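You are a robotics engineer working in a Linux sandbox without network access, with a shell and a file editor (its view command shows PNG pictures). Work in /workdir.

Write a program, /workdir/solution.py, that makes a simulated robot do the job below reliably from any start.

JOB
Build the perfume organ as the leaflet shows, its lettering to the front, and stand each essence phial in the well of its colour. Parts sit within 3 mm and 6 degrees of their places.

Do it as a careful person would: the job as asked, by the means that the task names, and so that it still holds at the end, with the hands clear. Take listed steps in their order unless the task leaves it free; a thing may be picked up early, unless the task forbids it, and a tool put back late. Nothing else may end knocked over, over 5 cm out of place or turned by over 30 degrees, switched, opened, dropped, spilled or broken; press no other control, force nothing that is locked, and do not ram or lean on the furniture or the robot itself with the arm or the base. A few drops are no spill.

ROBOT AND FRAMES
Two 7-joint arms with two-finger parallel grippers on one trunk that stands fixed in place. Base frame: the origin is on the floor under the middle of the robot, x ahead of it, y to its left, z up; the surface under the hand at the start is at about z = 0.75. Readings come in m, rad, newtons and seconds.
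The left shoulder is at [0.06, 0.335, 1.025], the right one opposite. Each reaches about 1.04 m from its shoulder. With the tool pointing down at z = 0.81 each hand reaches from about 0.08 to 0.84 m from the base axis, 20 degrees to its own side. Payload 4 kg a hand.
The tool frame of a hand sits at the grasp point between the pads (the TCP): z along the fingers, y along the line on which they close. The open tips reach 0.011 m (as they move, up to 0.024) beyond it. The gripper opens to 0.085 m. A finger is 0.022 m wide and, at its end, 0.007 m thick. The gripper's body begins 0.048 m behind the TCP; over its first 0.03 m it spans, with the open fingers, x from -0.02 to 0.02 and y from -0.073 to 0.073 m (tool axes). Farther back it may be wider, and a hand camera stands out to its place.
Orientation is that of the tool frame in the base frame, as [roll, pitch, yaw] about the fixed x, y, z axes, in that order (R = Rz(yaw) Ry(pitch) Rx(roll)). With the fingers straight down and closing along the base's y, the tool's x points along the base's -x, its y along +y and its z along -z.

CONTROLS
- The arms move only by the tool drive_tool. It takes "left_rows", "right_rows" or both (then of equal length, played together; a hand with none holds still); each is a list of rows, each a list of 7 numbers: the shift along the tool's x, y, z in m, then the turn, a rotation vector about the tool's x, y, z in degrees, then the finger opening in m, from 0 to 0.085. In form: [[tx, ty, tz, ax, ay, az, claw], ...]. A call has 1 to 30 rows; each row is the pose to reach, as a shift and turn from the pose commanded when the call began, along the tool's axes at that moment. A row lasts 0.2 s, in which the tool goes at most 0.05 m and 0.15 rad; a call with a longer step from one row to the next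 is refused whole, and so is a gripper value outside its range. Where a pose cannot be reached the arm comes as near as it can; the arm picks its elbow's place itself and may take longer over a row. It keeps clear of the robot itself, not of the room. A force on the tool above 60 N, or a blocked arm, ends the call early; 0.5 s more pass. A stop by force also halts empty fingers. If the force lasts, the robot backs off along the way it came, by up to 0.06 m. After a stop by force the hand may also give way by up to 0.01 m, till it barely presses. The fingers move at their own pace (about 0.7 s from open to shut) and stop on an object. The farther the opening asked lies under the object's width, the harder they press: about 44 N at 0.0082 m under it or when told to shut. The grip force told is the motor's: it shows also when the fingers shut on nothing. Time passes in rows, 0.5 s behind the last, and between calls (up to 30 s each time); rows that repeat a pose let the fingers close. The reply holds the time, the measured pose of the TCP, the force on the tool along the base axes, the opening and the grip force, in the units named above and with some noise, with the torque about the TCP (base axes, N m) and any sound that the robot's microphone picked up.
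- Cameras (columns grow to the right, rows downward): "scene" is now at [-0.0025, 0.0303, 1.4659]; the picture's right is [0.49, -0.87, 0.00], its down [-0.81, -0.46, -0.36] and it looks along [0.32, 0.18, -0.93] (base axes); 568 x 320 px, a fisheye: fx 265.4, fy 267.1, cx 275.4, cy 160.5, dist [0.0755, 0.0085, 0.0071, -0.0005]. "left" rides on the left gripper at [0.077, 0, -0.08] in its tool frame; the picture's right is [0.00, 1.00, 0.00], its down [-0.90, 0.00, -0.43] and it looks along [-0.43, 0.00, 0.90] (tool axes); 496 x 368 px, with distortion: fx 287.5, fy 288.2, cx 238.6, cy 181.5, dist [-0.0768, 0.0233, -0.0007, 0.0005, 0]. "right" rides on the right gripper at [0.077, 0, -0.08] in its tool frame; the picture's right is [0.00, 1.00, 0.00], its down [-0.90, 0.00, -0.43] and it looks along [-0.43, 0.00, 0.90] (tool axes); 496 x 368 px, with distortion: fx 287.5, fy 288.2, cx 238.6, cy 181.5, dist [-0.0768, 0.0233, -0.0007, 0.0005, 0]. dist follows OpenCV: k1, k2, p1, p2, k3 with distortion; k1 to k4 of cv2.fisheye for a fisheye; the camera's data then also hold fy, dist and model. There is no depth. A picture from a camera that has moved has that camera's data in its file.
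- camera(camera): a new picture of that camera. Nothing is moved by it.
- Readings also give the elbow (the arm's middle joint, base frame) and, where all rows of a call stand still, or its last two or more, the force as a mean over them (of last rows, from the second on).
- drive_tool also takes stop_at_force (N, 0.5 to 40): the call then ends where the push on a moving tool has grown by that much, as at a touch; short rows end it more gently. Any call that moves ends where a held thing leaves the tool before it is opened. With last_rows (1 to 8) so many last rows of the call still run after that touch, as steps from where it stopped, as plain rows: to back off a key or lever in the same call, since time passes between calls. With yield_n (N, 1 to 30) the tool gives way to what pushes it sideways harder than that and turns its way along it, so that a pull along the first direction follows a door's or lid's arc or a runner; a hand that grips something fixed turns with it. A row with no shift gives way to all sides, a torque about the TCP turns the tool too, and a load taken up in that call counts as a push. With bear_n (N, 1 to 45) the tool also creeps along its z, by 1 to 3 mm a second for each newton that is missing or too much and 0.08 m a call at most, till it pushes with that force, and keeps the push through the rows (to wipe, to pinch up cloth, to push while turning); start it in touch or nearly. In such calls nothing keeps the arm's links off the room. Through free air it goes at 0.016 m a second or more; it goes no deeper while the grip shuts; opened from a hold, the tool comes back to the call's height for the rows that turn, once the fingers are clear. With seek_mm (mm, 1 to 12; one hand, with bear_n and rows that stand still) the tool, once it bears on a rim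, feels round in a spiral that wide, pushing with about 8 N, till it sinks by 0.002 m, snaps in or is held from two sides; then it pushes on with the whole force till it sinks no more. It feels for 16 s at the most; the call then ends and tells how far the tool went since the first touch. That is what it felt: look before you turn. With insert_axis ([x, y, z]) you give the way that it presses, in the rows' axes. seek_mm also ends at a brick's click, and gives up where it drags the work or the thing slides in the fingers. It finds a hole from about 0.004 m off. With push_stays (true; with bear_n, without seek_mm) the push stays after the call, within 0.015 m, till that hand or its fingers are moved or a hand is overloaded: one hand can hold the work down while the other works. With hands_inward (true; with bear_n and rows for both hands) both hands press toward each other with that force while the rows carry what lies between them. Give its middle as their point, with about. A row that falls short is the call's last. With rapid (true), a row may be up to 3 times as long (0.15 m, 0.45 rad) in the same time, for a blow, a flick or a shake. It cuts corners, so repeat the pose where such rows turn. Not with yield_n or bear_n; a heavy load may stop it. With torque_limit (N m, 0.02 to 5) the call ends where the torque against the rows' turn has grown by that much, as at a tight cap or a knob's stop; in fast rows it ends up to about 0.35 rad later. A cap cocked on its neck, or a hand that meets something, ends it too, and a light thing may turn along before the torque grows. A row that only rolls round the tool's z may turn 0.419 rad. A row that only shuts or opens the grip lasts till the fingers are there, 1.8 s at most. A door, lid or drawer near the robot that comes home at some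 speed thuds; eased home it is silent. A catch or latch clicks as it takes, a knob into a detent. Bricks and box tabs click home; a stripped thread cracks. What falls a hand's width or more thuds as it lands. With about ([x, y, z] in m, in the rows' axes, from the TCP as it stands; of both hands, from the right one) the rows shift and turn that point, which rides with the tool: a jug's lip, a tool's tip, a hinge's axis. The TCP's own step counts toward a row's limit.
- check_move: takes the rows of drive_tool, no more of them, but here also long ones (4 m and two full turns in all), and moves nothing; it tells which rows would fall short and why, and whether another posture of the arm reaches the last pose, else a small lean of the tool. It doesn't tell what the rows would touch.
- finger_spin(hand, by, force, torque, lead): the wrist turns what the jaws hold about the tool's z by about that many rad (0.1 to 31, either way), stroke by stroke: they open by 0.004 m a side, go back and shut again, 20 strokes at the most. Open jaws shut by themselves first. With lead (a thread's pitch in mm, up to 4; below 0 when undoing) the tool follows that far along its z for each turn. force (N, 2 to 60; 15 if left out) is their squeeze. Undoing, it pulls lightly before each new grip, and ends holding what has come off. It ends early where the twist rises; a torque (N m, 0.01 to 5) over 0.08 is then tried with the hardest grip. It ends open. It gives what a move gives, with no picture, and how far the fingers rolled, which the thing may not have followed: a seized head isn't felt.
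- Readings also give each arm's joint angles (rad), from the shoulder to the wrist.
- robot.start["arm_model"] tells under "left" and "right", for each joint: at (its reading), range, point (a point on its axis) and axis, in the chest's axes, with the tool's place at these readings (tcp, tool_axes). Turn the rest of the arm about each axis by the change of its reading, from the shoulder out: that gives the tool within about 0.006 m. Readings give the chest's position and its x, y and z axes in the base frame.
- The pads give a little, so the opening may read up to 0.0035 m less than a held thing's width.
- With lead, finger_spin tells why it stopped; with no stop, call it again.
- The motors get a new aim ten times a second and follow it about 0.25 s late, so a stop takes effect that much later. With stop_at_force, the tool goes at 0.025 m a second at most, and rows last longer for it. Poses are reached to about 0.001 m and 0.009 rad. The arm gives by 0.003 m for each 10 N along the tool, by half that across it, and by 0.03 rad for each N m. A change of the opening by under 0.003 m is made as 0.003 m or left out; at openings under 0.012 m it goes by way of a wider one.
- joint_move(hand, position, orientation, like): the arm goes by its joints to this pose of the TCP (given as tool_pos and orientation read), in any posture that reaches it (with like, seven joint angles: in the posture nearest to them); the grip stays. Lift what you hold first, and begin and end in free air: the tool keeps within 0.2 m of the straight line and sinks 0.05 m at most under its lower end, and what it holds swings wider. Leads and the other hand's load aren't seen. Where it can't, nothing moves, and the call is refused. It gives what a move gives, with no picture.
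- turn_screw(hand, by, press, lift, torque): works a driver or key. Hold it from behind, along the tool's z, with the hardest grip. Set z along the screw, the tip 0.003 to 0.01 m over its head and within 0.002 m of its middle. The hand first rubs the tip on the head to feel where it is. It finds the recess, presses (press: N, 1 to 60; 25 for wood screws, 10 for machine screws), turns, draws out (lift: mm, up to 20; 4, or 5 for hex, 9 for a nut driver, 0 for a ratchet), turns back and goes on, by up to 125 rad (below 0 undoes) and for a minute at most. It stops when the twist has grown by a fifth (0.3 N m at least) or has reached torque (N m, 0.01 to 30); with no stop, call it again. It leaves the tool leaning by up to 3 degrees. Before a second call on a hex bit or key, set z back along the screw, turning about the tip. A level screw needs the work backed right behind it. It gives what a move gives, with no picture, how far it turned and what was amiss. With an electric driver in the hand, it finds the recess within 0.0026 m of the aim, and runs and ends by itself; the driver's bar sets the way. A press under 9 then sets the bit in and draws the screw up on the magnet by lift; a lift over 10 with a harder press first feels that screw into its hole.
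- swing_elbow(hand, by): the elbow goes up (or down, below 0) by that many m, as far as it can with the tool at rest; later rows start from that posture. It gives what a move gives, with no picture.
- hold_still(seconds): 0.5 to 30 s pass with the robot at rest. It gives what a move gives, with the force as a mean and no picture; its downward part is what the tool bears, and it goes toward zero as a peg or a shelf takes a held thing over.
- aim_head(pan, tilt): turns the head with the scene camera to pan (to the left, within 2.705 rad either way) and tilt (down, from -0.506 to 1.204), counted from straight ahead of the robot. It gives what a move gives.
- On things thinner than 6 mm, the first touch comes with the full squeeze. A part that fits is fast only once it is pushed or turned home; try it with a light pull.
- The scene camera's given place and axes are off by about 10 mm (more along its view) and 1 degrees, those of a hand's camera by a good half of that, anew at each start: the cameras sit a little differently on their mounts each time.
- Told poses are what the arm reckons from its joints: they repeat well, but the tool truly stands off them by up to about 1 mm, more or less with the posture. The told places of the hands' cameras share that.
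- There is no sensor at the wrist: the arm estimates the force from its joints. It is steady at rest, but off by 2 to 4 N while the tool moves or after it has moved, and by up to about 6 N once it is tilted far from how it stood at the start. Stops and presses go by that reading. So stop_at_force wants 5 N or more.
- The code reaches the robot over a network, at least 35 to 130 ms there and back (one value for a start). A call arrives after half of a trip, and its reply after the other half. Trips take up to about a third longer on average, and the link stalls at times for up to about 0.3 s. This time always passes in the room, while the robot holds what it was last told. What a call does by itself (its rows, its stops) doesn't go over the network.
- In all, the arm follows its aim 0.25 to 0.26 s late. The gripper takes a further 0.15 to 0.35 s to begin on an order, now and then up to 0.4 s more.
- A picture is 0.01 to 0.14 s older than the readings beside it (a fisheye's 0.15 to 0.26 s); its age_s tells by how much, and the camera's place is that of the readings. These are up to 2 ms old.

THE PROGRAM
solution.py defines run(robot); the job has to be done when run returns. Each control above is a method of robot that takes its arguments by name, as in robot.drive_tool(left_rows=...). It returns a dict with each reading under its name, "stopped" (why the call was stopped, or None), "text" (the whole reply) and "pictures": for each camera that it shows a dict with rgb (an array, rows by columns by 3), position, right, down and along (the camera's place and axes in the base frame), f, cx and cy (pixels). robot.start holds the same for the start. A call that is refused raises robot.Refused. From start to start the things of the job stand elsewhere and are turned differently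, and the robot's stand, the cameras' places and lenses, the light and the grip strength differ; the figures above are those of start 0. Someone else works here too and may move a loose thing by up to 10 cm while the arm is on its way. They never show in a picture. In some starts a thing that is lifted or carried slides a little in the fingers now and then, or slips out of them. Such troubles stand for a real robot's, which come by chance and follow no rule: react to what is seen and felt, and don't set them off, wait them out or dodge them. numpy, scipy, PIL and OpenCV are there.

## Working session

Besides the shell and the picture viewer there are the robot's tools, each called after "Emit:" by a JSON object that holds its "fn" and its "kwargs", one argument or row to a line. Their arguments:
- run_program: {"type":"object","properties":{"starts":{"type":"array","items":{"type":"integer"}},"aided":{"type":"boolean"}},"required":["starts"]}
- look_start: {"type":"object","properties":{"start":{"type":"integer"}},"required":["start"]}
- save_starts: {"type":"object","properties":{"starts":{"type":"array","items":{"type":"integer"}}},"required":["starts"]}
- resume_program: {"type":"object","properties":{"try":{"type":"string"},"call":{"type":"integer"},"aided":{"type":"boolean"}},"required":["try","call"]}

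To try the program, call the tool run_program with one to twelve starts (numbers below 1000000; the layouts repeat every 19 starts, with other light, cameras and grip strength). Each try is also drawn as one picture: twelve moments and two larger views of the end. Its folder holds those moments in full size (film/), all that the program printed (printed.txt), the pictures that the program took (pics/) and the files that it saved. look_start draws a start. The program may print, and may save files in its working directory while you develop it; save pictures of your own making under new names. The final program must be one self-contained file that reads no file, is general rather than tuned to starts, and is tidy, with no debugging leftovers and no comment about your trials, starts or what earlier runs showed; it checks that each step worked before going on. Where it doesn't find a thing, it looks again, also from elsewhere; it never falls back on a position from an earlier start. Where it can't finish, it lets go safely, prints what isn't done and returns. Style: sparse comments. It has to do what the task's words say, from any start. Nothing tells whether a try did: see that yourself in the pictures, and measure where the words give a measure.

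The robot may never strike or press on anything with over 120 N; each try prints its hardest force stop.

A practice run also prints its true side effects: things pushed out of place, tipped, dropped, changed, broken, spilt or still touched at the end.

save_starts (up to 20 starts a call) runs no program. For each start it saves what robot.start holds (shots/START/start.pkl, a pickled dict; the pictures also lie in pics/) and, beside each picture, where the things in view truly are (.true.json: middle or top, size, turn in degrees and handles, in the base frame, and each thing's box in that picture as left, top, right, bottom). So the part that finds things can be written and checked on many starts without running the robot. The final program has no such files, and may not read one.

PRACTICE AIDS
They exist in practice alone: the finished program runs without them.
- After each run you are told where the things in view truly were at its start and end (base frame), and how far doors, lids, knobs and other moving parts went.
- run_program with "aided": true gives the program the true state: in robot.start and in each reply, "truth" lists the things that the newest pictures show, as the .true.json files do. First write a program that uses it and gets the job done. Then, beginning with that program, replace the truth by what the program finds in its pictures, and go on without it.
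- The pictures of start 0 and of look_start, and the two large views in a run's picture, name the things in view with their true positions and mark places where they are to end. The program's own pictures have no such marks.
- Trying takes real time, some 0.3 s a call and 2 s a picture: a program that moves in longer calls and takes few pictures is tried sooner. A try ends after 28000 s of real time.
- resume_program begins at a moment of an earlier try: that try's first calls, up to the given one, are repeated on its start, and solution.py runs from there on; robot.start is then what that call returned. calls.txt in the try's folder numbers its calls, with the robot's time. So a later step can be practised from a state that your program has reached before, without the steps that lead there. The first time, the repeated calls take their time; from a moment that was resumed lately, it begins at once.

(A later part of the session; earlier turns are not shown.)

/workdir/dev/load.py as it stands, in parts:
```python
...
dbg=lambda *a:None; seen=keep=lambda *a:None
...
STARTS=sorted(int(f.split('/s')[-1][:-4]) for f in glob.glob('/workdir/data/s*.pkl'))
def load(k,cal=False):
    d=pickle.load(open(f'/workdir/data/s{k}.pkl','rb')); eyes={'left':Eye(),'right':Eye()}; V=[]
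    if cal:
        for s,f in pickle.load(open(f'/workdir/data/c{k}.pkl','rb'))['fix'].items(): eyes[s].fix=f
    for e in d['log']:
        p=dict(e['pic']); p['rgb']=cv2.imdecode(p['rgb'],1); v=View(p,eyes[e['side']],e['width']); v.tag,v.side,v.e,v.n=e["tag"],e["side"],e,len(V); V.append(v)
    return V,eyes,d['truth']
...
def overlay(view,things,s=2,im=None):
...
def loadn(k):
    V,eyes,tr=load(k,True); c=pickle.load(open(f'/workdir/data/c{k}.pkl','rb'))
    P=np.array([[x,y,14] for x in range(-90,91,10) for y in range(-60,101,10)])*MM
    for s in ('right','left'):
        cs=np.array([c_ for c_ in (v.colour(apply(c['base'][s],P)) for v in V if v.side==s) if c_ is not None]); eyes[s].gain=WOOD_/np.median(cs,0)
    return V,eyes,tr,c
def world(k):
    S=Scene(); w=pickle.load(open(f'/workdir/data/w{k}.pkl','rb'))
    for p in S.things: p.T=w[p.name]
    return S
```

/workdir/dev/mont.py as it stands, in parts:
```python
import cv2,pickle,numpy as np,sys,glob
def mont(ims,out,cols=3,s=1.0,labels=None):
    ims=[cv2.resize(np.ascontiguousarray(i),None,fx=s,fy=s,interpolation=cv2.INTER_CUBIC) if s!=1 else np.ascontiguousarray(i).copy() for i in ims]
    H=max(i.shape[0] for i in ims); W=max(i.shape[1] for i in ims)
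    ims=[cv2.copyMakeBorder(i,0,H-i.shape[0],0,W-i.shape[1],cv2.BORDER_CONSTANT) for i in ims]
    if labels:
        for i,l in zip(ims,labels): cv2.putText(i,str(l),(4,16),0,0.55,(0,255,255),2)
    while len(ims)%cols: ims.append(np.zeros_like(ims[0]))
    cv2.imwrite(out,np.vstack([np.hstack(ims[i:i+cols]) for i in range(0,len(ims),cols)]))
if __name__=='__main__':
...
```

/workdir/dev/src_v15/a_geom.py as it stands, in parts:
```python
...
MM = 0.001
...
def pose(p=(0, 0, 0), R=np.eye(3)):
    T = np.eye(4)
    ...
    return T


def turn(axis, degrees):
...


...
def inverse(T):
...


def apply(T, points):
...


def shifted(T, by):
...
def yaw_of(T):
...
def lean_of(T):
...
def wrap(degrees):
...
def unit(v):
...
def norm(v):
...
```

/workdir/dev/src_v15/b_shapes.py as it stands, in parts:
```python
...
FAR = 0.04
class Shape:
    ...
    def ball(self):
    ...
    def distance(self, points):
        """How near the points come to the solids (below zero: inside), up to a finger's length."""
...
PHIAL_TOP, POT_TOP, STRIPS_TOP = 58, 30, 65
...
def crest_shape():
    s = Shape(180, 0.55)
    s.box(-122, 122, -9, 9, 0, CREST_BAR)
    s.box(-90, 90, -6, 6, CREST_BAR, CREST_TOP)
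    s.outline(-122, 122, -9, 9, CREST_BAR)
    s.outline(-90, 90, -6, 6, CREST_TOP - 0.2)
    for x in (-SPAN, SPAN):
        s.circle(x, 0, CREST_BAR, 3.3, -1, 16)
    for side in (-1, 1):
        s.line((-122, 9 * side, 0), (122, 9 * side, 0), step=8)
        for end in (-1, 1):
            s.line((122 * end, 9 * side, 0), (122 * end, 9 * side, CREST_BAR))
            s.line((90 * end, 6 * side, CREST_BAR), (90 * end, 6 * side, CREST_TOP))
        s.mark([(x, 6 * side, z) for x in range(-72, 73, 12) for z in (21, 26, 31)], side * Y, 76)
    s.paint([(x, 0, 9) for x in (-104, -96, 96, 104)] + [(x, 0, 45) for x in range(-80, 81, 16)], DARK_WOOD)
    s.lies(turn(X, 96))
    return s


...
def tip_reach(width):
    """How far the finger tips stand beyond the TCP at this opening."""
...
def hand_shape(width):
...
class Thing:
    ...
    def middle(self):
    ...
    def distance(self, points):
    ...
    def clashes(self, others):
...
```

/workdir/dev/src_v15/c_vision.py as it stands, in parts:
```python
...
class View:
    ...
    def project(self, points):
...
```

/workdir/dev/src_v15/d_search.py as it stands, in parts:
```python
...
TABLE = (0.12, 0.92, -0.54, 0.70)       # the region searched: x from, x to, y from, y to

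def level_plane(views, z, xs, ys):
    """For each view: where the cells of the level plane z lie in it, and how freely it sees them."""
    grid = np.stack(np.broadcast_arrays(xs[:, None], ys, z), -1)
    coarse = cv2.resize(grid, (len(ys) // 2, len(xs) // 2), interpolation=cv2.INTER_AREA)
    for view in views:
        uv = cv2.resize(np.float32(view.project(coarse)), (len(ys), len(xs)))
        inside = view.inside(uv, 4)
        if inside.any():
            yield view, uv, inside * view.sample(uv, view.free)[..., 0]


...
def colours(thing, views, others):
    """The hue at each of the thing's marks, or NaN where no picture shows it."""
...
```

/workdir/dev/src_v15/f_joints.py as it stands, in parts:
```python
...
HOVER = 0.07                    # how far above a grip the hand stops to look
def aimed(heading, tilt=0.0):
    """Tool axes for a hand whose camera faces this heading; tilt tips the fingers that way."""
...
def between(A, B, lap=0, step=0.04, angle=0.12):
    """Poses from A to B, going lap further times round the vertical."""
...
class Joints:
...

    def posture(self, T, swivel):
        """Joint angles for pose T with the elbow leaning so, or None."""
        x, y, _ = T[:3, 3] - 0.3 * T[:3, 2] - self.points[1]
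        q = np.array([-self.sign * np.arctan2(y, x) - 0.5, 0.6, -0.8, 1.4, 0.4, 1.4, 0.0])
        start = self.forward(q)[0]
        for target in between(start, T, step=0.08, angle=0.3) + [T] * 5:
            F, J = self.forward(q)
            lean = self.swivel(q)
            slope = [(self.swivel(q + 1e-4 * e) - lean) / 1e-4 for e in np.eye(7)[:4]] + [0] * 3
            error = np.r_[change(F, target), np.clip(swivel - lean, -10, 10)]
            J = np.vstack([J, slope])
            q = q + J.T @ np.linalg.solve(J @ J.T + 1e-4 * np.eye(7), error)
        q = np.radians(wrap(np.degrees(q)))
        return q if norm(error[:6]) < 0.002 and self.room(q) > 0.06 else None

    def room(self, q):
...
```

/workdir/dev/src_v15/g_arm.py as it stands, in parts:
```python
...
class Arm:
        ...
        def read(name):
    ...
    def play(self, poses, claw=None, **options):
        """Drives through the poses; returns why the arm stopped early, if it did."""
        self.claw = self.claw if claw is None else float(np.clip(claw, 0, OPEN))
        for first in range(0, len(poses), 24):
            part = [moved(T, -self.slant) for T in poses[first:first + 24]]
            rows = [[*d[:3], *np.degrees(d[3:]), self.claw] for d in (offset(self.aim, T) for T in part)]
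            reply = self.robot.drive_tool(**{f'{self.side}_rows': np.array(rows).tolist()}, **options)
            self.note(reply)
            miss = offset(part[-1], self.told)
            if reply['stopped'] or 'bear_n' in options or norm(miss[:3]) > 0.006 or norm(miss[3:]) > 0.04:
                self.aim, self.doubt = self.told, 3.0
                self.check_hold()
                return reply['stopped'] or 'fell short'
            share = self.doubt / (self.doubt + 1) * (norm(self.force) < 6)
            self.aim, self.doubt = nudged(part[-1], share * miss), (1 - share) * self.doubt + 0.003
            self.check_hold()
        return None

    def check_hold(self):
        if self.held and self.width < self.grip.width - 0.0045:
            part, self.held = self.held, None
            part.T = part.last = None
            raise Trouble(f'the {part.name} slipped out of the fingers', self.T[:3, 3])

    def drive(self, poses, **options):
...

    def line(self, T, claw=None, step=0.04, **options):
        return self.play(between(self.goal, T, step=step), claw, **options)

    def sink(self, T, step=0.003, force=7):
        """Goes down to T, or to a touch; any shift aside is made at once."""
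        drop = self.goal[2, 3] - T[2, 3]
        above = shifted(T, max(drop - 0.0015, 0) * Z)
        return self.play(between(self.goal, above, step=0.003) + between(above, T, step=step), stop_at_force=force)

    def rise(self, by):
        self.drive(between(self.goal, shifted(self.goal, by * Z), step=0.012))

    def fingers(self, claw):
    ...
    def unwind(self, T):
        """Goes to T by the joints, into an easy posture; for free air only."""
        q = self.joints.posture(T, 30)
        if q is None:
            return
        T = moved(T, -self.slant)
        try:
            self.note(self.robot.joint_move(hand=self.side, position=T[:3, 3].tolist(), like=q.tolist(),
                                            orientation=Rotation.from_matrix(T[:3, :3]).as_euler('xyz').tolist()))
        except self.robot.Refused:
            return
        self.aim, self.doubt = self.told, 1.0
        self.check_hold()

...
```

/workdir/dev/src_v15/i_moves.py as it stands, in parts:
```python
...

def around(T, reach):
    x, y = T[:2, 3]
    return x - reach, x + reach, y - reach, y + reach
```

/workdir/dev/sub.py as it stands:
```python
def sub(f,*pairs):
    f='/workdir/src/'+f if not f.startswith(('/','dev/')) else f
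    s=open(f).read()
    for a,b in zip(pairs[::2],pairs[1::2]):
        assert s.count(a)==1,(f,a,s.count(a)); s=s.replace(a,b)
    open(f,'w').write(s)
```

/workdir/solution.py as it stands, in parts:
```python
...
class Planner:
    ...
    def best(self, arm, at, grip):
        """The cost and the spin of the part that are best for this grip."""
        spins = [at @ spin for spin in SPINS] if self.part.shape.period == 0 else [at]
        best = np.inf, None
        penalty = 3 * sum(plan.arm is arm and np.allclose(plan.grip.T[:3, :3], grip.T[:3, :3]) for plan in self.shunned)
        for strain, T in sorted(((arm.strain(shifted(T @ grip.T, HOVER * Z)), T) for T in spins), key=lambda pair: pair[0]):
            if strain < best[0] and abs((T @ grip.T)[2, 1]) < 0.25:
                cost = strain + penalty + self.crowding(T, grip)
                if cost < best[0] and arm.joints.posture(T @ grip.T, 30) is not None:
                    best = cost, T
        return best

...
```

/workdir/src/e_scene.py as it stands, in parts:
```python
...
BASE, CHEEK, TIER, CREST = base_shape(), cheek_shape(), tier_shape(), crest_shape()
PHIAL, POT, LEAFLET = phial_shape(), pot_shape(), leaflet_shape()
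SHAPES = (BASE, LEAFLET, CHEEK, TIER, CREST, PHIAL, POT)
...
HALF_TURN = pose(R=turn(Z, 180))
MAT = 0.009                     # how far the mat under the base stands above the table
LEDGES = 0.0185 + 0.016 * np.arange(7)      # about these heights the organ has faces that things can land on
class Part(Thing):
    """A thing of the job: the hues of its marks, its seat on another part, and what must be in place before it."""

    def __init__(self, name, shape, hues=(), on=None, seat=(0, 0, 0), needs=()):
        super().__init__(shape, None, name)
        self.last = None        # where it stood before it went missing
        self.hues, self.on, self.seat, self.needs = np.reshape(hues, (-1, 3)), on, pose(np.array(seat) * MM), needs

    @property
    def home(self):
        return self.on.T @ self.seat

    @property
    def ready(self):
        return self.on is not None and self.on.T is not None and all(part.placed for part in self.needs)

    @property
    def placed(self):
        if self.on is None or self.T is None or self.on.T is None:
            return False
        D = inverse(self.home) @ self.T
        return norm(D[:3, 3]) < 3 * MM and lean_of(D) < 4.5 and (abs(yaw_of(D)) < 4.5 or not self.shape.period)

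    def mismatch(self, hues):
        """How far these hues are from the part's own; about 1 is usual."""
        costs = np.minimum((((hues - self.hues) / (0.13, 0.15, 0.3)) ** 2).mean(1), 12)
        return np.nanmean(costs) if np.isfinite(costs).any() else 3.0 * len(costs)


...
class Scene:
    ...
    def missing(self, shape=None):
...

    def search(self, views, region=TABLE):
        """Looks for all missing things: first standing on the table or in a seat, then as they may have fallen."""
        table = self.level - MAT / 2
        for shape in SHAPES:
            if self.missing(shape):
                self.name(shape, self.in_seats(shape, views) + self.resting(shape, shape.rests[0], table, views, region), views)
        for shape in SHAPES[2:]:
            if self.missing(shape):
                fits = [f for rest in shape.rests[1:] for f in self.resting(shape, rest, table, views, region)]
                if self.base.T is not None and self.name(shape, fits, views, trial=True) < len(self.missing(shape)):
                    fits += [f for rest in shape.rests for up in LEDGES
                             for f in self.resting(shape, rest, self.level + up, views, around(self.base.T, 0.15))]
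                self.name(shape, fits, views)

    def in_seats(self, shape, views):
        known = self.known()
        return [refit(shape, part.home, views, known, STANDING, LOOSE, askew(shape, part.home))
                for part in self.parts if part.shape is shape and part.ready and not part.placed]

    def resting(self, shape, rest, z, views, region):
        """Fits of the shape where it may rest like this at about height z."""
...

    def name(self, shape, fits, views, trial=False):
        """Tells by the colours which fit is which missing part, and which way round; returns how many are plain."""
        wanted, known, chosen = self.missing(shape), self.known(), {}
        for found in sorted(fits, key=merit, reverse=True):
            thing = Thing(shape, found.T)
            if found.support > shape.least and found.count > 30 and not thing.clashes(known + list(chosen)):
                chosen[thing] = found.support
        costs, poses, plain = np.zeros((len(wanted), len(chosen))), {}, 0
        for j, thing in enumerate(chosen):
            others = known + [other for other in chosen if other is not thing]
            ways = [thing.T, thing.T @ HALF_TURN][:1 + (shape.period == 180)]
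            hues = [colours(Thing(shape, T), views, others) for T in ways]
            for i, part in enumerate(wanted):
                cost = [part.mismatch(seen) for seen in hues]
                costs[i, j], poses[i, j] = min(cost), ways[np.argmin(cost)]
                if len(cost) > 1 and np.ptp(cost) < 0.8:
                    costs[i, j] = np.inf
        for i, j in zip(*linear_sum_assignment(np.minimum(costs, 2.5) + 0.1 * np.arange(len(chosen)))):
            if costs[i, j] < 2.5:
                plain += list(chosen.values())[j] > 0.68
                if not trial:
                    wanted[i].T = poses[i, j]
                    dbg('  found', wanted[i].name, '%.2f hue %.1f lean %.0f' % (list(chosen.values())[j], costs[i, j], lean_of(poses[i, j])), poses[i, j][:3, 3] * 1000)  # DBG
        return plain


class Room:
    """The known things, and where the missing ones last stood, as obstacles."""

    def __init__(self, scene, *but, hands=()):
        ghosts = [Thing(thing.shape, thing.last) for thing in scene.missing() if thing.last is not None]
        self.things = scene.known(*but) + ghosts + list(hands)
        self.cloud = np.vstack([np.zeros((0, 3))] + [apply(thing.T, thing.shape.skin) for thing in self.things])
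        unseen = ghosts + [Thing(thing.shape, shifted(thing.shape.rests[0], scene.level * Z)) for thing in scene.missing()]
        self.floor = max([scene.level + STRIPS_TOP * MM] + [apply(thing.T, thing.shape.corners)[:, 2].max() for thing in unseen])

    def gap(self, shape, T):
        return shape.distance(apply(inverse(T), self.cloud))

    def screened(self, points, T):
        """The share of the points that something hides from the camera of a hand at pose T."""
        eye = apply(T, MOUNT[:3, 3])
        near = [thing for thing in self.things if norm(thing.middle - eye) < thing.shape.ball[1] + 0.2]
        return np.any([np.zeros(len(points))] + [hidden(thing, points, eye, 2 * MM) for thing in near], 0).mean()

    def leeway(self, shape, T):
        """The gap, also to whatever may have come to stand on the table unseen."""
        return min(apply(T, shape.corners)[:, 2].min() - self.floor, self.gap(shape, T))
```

```bash
cd /workdir; python3 - <<'EOF'
exec(open('/workdir/dev/sub.py').read())
s=open('src/e_scene.py').read()
a=s.index("    def search(self"); b=s.index("    def in_seats")
s=s[:a]+'''    def search(self, views, region=TABLE):
        """Looks for all missing things: first standing on the table or in a seat, then as they may have fallen."""
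        table = self.level - MAT / 2
        for shape in filter(self.missing, SHAPES):
            fits = self.in_seats(shape, views) + self.resting(shape, shape.rests[0], table, views, region)
            for part, found in self.identify(shape, fits, views).items():
                part.T = found.T
        for shape in filter(self.missing, SHAPES[2:]):
            fits = [found for rest in shape.rests[1:] for found in self.resting(shape, rest, table, views, region)]
            plain = sum(found.support > 0.68 for found in self.identify(shape, fits, views).values())
            if plain < len(self.missing(shape)) and self.base.T is not None:
                fits += [found for rest in shape.rests for up in LEDGES
                         for found in self.resting(shape, rest, self.level + up, views, around(self.base.T, 0.15))]
            for part, found in self.identify(shape, fits, views).items():
                part.T = found.T

'''+s[b:]
a=s.index("    def name(self"); b=s.index("class Room")
s=s[:a]+'''    def identify(self, shape, fits, views):
        """Tells by the colours which fit is which missing part, and which way round."""
        wanted, known, chosen = self.missing(shape), self.known(), {}
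        for found in sorted(fits, key=merit, reverse=True):
            thing = Thing(shape, found.T)
            if found.support > shape.least and found.count > 30 and not thing.clashes(known + list(chosen)):
                chosen[thing] = found
        costs, turned = np.zeros((len(wanted), len(chosen))), {}
        for j, (thing, found) in enumerate(chosen.items()):
            others = known + [other for other in chosen if other is not thing]
            ways = [thing.T, thing.T @ HALF_TURN][:1 + (shape.period == 180)]
            hues = [colours(Thing(shape, T), views, others) for T in ways]
            for i, part in enumerate(wanted):
                cost = [part.mismatch(seen) for seen in hues]
                costs[i, j], turned[i, j] = min(cost), found._replace(T=ways[np.argmin(cost)])
                if len(cost) > 1 and np.ptp(cost) < 0.8:
                    costs[i, j] = np.inf
        pairs = zip(*linear_sum_assignment(np.minimum(costs, 2.5) + 0.1 * np.arange(len(chosen))))
        pairs = list(pairs); [dbg('  found', wanted[i].name, '%.2f hue %.1f lean %.0f' % (turned[i, j].support, costs[i, j], lean_of(turned[i, j].T)), turned[i, j].T[:3, 3] * 1000) for i, j in pairs if costs[i, j] < 2.5]  # DBG
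        return {wanted[i]: turned[i, j] for i, j in pairs if costs[i, j] < 2.5}


'''+s[b:]
open('src/e_scene.py','w').write(s)
sub('i_moves.py','''

def around(T, reach):
    x, y = T[:2, 3]
    return x - reach, x + reach, y - reach, y + reach
''','')
sub('d_search.py','''def level_plane(''','''def around(T, reach):
    x, y = T[:2, 3]
    return x - reach, x + reach, y - reach, y + reach


def level_plane(''')
EOF
cat > src/h_grips.py <<'EOF'

# ---------------------------------------------------------------- grips

# T: the tool in the part's frame
Grip = collections.namedtuple('Grip', 'T width opening cost')
PAD = 0.008                     # from a finger's tip to the middle of its pad
SLIGHT = (0, 15, -15, 30, -30, 42)


def grips(rest, point, width, headings, tilts=SLIGHT, cost=0.0):
    """Roomy and narrow grips with the pads at this point (mm) of a part that rests so, or just clear of the table."""
    found, width = [], width * MM
    for heading, tilt in itertools.product(headings, tilts):
        R, pads = aimed(heading, tilt), apply(rest, np.array(point) * MM)
        pads[2] = max(pads[2], 2.5 * MM + 0.011 * abs(R[2, 0]) + PAD * abs(R[2, 2]))
        T = inverse(rest) @ pose(pads - (tip_reach(width) - PAD) * R[:, 2], R)
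        found += [Grip(T, width, width + play, cost + extra + (tilt / 25) ** 2 + 0.3 * (tilt < 0))
                  for play, extra in ((0.014, 0), (0.007, 1.5))]
    return found


UPRIGHT = np.eye(4)
GRIPS = {
    CHEEK: grips(UPRIGHT, (0, 28, 70), 10, [90], (12, 20, 30, 40, 50)) + grips(UPRIGHT, (0, 0, 38), 10, [90], cost=1.5)
    + grips(UPRIGHT, (0, 71, 142), 10, [90, -90], cost=4)
    + [grip for rest in CHEEK.rests[1:] for z in (118, 145) for grip in grips(rest, (0, 72, z), 18, [0, 180], (0, -20))],
    TIER: grips(UPRIGHT, (0, 0, 0), 44, [0, 180]),
    CREST: grips(UPRIGHT, (-32, 0, 30), 12, [0]) + grips(UPRIGHT, (32, 0, 30), 12, [180])
    + [grip for rest in (CREST.rests[1], CREST.rests[1] @ HALF_TURN) for x in (-50, 50)
       for grip in grips(rest, (x, 0, 23), 46, [0, 180], (0, 20, -20))],
    PHIAL: grips(UPRIGHT, (0, 0, 51), 20, [0], SLIGHT + (55,))
    + grips(PHIAL.rests[1], (0, 0, 50), 20, [90], (-35, -45, -55)) + grips(PHIAL.rests[1], (0, 0, 20), 25, [90, -90])
    + grips(PHIAL.rests[1], (0, 0, PHIAL_TOP / 2), PHIAL_TOP, [0, 180], cost=2),
    POT: grips(UPRIGHT, (0, 0, 21), 24, [0], SLIGHT + (55,))
    + grips(POT.rests[1], (0, 0, 22), 24, [90], (-35, -45)) + grips(POT.rests[1], (0, 0, 16), 24, [90, -90]),
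}
SPINS = [pose(R=turn(Z, angle)) for angle in range(0, 360, 30)]

# pick, place: poses of the part, which for a round one include how it is spun
Plan = collections.namedtuple('Plan', 'arm grip pick place cost')


def bottom(shape, T):
    return (shape.skin @ T[2, :3]).min() + T[2, 3]


def backed(T, by):
    return shifted(T, -by * T[:3, 2])


def apart(first, second):
    """Whether two hands can take up and leave these grips on one part."""
    def hand(grip, back):
        return Thing(hand_shape(grip.opening), backed(grip.T, back))

    return first.T[:3, 2] @ second.T[:3, 2] < 0.6 and all(
        hand(first, a).distance(apply(other.T, other.shape.skin)) > 0.012
        for a, b in ((0, 0), (0, 0.035), (0.035, 0)) for other in [hand(second, b)])


class Planner:
    """Chooses the arms and the grips that take a part from where it is to another pose with most room."""

    def __init__(self, scene, arms, part, shunned=()):
        self.arms, self.part, self.room, self.shunned = arms, part, Room(scene, part), shunned
        self.grips = sorted(GRIPS[part.shape], key=lambda grip: grip.cost)

    def crowding(self, at, grip):
        """How tight it is for the open hand to come down on the part at this pose."""
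        T, hand, shape = at @ grip.T, hand_shape(grip.opening), self.part.shape
        if apply(T, hand_shape(grip.width).corners)[:, 2].min() < bottom(shape, at) + 1.5 * MM:
            return np.inf
        least = FAR
        for up in (0, 0.012, 0.035, HOVER):
            least = min(least, self.room.gap(hand, shifted(T, up * Z)),
                        2 * hand.distance(apply(inverse(shifted(T, up * Z)) @ at, shape.skin)))
            if least < 1.5 * MM:
                return np.inf
        raised = shifted(at, 0.016 * Z)
        return 0.008 / least + 12 * self.room.screened(apply(raised, shape.inner), raised @ grip.T)

    def best(self, arm, at, grip):
        """The cost and the spin of the part that are best for this grip."""
        spins = [at @ spin for spin in SPINS] if self.part.shape.period == 0 else [at]
        best = np.inf, None
        penalty = 3 * sum(plan.arm is arm and np.allclose(plan.grip.T[:3, :3], grip.T[:3, :3]) for plan in self.shunned)
        for strain, T in sorted(((arm.strain(shifted(T @ grip.T, HOVER * Z)), T) for T in spins), key=lambda pair: pair[0]):
            if strain < best[0] and abs((T @ grip.T)[2, 1]) < 0.25:
                cost = strain + penalty + self.crowding(T, grip)
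                if cost < best[0] and arm.joints.posture(T @ grip.T, 30) is not None:
                    best = cost, T
        return best

    def direct(self, end):
        """One plan that does it, as a list; empty if there is none."""
        found = []
        for grip, arm in itertools.product(self.grips, self.arms):
            if grip.cost + 1.5 < min((plan.cost for plan in found), default=np.inf):
                first, pick = self.best(arm, self.part.T, grip)
                second, place = self.best(arm, end, grip) if pick is not None else (0, None)
                if place is not None:
                    found.append(Plan(arm, grip, pick, place, grip.cost + first + second))
        return sorted(found, key=lambda plan: plan.cost)[:1]

    def handed(self, end):
        """Two plans that pass the part from hand to hand in the air; empty if there are none."""
        def options(at):
            return [Plan(arm, grip, T, T, grip.cost + cost) for grip, arm in itertools.product(self.grips, self.arms)
                    for cost, T in [self.best(arm, at, grip)] if T is not None]

        pairs = [(a, b) for a, b in itertools.product(options(self.part.T), options(end)) if a.arm is not b.arm]
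        for giving, taking in sorted(pairs, key=lambda pair: pair[0].cost + pair[1].cost)[:200]:
            T = self.meeting(giving, taking) if apart(giving.grip, taking.grip) else None
            if T is not None:
                return [giving._replace(place=T), taking._replace(pick=T)]
        return []

    def meeting(self, giving, taking):
        """A pose of the part, low and in free air, at which both hands slant down to it from their own sides."""
        a, b, shape = giving.grip.T[:3, 2], taking.grip.T[:3, 2], self.part.shape
        across, up = -giving.arm.sign * unit(a - b), -unit(a + b)
        for z, x, y, yaw in itertools.product(np.arange(0.92, 1.13, 0.04), (0.42, 0.34, 0.5), (0, -0.12, 0.12), (0, 25, -25)):
            R = turn(Z, yaw) @ np.array([np.cross(across, up), across, up])
            T = pose([x, y, z] - R @ shape.ball[0], R)
            tools = [(plan, backed(T @ plan.grip.T, back)) for plan in (giving, taking) for back in (0, HOVER)]
            if (self.room.leeway(shape, T) > 0.03
                    and all(self.room.leeway(hand_shape(plan.grip.opening), tool) > 0.03 for plan, tool in tools)
                    and all(plan.arm.reaches(tool, 0.25) for plan, tool in tools)):
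                return T
        return None
EOF
python3 - <<'EOF'
exec(open('/workdir/dev/sub.py').read())
sub('f_joints.py','''    def posture(self, T, swivel):
        """Joint angles for pose T with the elbow leaning so, or None."""''','''    def posture(self, T):
        """Joint angles for pose T with the elbow leaning a little outward, or None."""''','np.clip(swivel - lean, -10, 10)','np.clip(30 - lean, -10, 10)')
sub('h_grips.py','arm.joints.posture(T @ grip.T, 30) is not None','arm.reaches(T @ grip.T)')
sub('g_arm.py','self.joints.posture(T, 30)','self.joints.posture(T)',
'''    @property
    def goal(self):''','''    def reaches(self, T, room=0.0):
        q = self.joints.posture(T) if self.strain(T) < np.inf else None
        return q is not None and self.joints.room(q) > room

    @property
    def hand(self):
        return Thing(hand_shape(max(self.claw, self.width)), self.T)

    @property
    def goal(self):''',
'''            if reply['stopped'] or 'bear_n' in options or norm(miss[:3]) > 0.006 or norm(miss[3:]) > 0.04:
                self.aim, self.doubt = self.told, 3.0
                self.check_hold()
                return reply['stopped'] or 'fell short'
''','''            if reply['stopped'] or 'bear_n' in options or norm(miss[:3]) > 0.012 or norm(miss[3:]) > 0.06:
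                self.aim, self.doubt = self.told, 3.0
                self.check_hold('left the tool' in str(reply['stopped']))
                return reply['stopped'] or 'fell short'
            self.doubt += 3.0 * (norm(miss[:3]) > 0.003)
''',
'''    def check_hold(self):
        if self.held and self.width < self.grip.width - 0.0045:
            part, self.held = self.held, None
            part.T = part.last = None
''','''    def check_hold(self, gone=False):
        if self.held:
            self.held.T = self.T @ self.hold
        if self.held and (gone or self.width < self.grip.width - 0.0045):
            part, self.held = self.held, None
            part.T = part.last = None
''',
'''    def sink(self, T, step=0.003, force=7):
        """Goes down to T, or to a touch; any shift aside is made at once."""
        drop = self.goal[2, 3] - T[2, 3]
        above = shifted(T, max(drop - 0.0015, 0) * Z)
''','''    def sink(self, T, step=0.003, force=7, up=Z):
        """Goes down to T, or to a touch; any shift aside is made at once."""
        drop = (self.goal - T)[:3, 3] @ up
        above = shifted(T, max(drop - 0.0015, 0) * up)
''',
'''    def line(self, T, claw=None, step=0.04, **options):
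        return self.play(between(self.goal, T, step=step), claw, **options)
''','''    def line(self, T, step=0.012):
        self.drive(between(self.goal, T, step=step))
''',
'''    def rise(self, by):
        self.drive(between(self.goal, shifted(self.goal, by * Z), step=0.012))
''','''    def rise(self, by):
        self.line(shifted(self.goal, by * Z))
''',
'''        """Goes to T by the joints, into an easy posture; for free air only."""
        q = self.joints.posture(T)
        if q is None:
            return
''','''        """Goes to T by the joints, into an easy posture; for free air only."""
        q = self.joints.posture(T)
        if q is None:
            return
''')
EOF
cat > dev/t_plan.py <<'EOF'
exec(open('dev/load.py').read())
class R_: pass
def tell(S,p,b):
    T=inverse(S.base.T)@b.place@b.grip.T; tilt=np.degrees(np.arcsin(-b.grip.T[2,0]))
    return '%s%s%d@%d/%.0f%s'%(p.name[:2],b.arm.side[0].upper(),round(tilt),round(wrap(yaw_of(T)+180)/30),b.cost,'n' if b.grip.opening-b.grip.width<.01 else '')
if __name__=='__main__':
  for k in [int(a) for a in sys.argv[1:]] or STARTS:
    S=world(k); rb=R_(); rb.start=pickle.load(open(f'shots/{k%19}/start.pkl','rb')); arms=[Arm(rb,'right'),Arm(rb,'left')]; o=[]; t0=time.time()
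    for p in S.parts:
        if p.T is None: o.append(p.name+':?'); p.T=p.home; continue
        P=Planner(S,arms,p); b=P.direct(p.home) or P.handed(p.home)
        o.append('+'.join(tell(S,p,x) for x in b) if b else p.name.upper()+':NONE')
        if len(b)>1: print(b[0].place, [x.grip.T[:3,3] for x in b])
        p.T=p.home
    print(k,'%.0fs'%(time.time()-t0),*o,flush=True)
EOF
ls data | grep '^w' | tr '\n' ' '; python3 dev/t_plan.py 42 19
```

```text
w19.pkl w22.pkl w30.pkl w39.pkl w40.pkl w42.pkl w44.pkl w46.pkl w47.pkl w48.pkl w50.pkl w51.pkl w52.pkl w54.pkl w56.pkl 42 15s leR12@3/2 riR12@3/2 grL0@-6/1 piL0@-6/1 crR-15@0/2 CREST:NONE yeR15@3/2 grR0@3/2 whL0@3/2 orL0@3/2 reL0@3/2 puR0@3/2 piR0@3/2 blR0@3/2 brR0@3/2 blR0@3/2 teR0@3/2 grL0@3/2 stR0@3/3
19 13s leR12@3/3 riR12@3/2 grL0@-6/1 piL0@-6/2 CREAM TIER:NONE crL0@-6/2 yeL15@3/3 grR15@3/2 whL0@3/2 orR0@3/2 reL0@3/2 puR0@3/2 piR0@3/2 blR0@3/2 brR0@3/2 blR0@3/2 teR0@3/2 grR0@3/2 stR0@3/3
```

```bash
cd /workdir; python3 - <<'EOF'
exec(open('/workdir/dev/sub.py').read())
sub('h_grips.py',"    TIER: grips(UPRIGHT, (0, 0, 0), 44, [0, 180]),","    TIER: [grip for z in (0, 13, 16) for grip in grips(UPRIGHT, (0, 0, z), 44, [0, 180], cost=z / 12)],")
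EOF
cat > /tmp/t.py <<'EOF'
__name__='x'
exec(open('/workdir/dev/t_plan.py').read())
k=42
S=world(k); rb=R_(); rb.start=pickle.load(open(f'shots/{k%19}/start.pkl','rb')); arms=[Arm(rb,'right'),Arm(rb,'left')]
for p in S.parts[:5]: p.T=p.home
p=S.parts[5]; P=Planner(S,arms,p); print(p.T, CREST.rests[1], S.base.T[:3,3])
for g in P.grips:
    for a in arms:
        T=p.T@g.T
        if T[2,2]<-.8 and g.opening-g.width>.01:
            print(a.side,g.T[:3,3]*1000,'%.2f'%T[2,2],'%.1f'%a.strain(T),P.crowding(p.T,g),apply(T,hand_shape(g.width).corners)[:,2].min()-bottom(CREST,p.T))
EOF
python3 /tmp/t.py | head -40
```

```text
[[ 0.01  0.08  1.    0.54]
 [ 1.    0.   -0.01  0.18]
 [-0.    1.   -0.08  0.76]
 [ 0.    0.    0.    1.  ]] [[ 1.    0.    0.    0.  ]
 [ 0.   -0.1  -0.99  0.  ]
 [ 0.    0.99 -0.1   0.01]
 [ 0.    0.    0.    1.  ]] [0.37 0.05 0.76]
right [-50.    15.29  21.39] -1.00 1.6 inf 0.0018652204866673738
left [-50.    15.29  21.39] -1.00 0.0 inf 0.0018652204866673738
right [-50.    15.29  21.39] -1.00 1.3 inf 0.0018652204866673738
left [-50.    15.29  21.39] -1.00 0.3 inf 0.0018652204866673738
right [50.   15.29 21.39] -1.00 inf inf 0.0014517883983267144
left [50.   15.29 21.39] -1.00 0.0 inf 0.0014517883983267144
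right [50.   15.29 21.39] -1.00 inf inf 0.0014517883983267144
left [50.   15.29 21.39] -1.00 0.3 inf 0.0014517883983267144
right [-54.53  17.76  21.13] -0.94 0.5 inf 0.0019421207473032664
left [-54.53  17.76  21.13] -0.94 0.2 inf 0.0019421207473032664
right [-45.47  17.76  21.13] -0.94 inf inf 0.0018792752854667194
left [-45.47  17.76  21.13] -0.94 0.5 inf 0.0018792752854667194
right [45.47 17.76 21.13] -0.94 1.7 inf 0.001528688658962496
left [45.47 17.76 21.13] -0.94 0.2 inf 0.001528688658962496
right [54.53 17.76 21.13] -0.94 inf inf 0.001465843197125949
left [54.53 17.76 21.13] -0.94 0.5 inf 0.001465843197125949
right [-45.47  17.76  21.13] -0.94 inf inf 0.0018792752854667194
left [-45.47  17.76  21.13] -0.94 0.2 inf 0.0018792752854667194
right [-54.53  17.76  21.13] -0.94 0.2 inf 0.0019421207473032664
left [-54.53  17.76  21.13] -0.94 0.5 inf 0.0019421207473032664
right [54.53 17.76 21.13] -0.94 inf inf 0.001465843197125949
left [54.53 17.76 21.13] -0.94 0.2 inf 0.001465843197125949
right [45.47 17.76 21.13] -0.94 1.4 inf 0.001528688658962496
left [45.47 17.76 21.13] -0.94 0.5 inf 0.001528688658962496
```

```bash
cd /workdir; sed -i 's/turn(X, 96)/turn(X, 94.6)/' src/b_shapes.py; cat >> /tmp/t.py <<'EOF'
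print('----')
for g in P.grips:
    T=p.T@g.T
    if T[2,2]<-.98:
        h=hand_shape(g.opening)
        print(g.T[:3,3]*1000,g.opening,[(t.name,round(1000*h.distance(apply(inverse(T)@t.T,t.shape.skin)),1)) for t in S.known() if h.distance(apply(inverse(T)@t.T,t.shape.skin))<.02])
EOF
python3 /tmp/t.py | sed -n '/----/,$p'
```

```text
----
[-50.    15.85  21.72] 0.06 [('leaflet', np.float64(-7.4)), ('crest', np.float64(6.6))]
[-50.    15.85  21.72] 0.06 [('leaflet', np.float64(-7.4)), ('crest', np.float64(6.6))]
[50.   15.85 21.72] 0.06 [('leaflet', np.float64(0.4)), ('crest', np.float64(6.6))]
[50.   15.85 21.72] 0.06 [('leaflet', np.float64(0.4)), ('crest', np.float64(6.6))]
[-50.    15.85  21.72] 0.053 [('leaflet', np.float64(-6.3)), ('crest', np.float64(3.1))]
[-50.    15.85  21.72] 0.053 [('leaflet', np.float64(-6.3)), ('crest', np.float64(3.1))]
[50.   15.85 21.72] 0.053 [('leaflet', np.float64(3.4)), ('crest', np.float64(3.1))]
[50.   15.85 21.72] 0.053 [('leaflet', np.float64(3.4)), ('crest', np.float64(3.1))]
```

```bash
cd /workdir; cat > /tmp/t2.py <<'EOF'
exec(open('dev/load.py').read())
V,eyes,tr,c=loadn(42); S=world(42); print(S.leaflet.T, tr.keys() if 0 else '')
vs=sorted(V,key=lambda v:norm(v.project(S.parts[5].middle[None])[0]-v.centre))[:4]
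mont([overlay(v,[S.leaflet,S.parts[5]],1.5) for v in vs],'/workdir/v/a.png',2)
EOF
python3 /tmp/t2.py
```

```text
[[-0.16  0.49 -0.86  0.61]
 [-0.99 -0.08  0.13  0.22]
 [-0.    0.87  0.5   0.75]
 [ 0.    0.    0.    1.  ]] 
```

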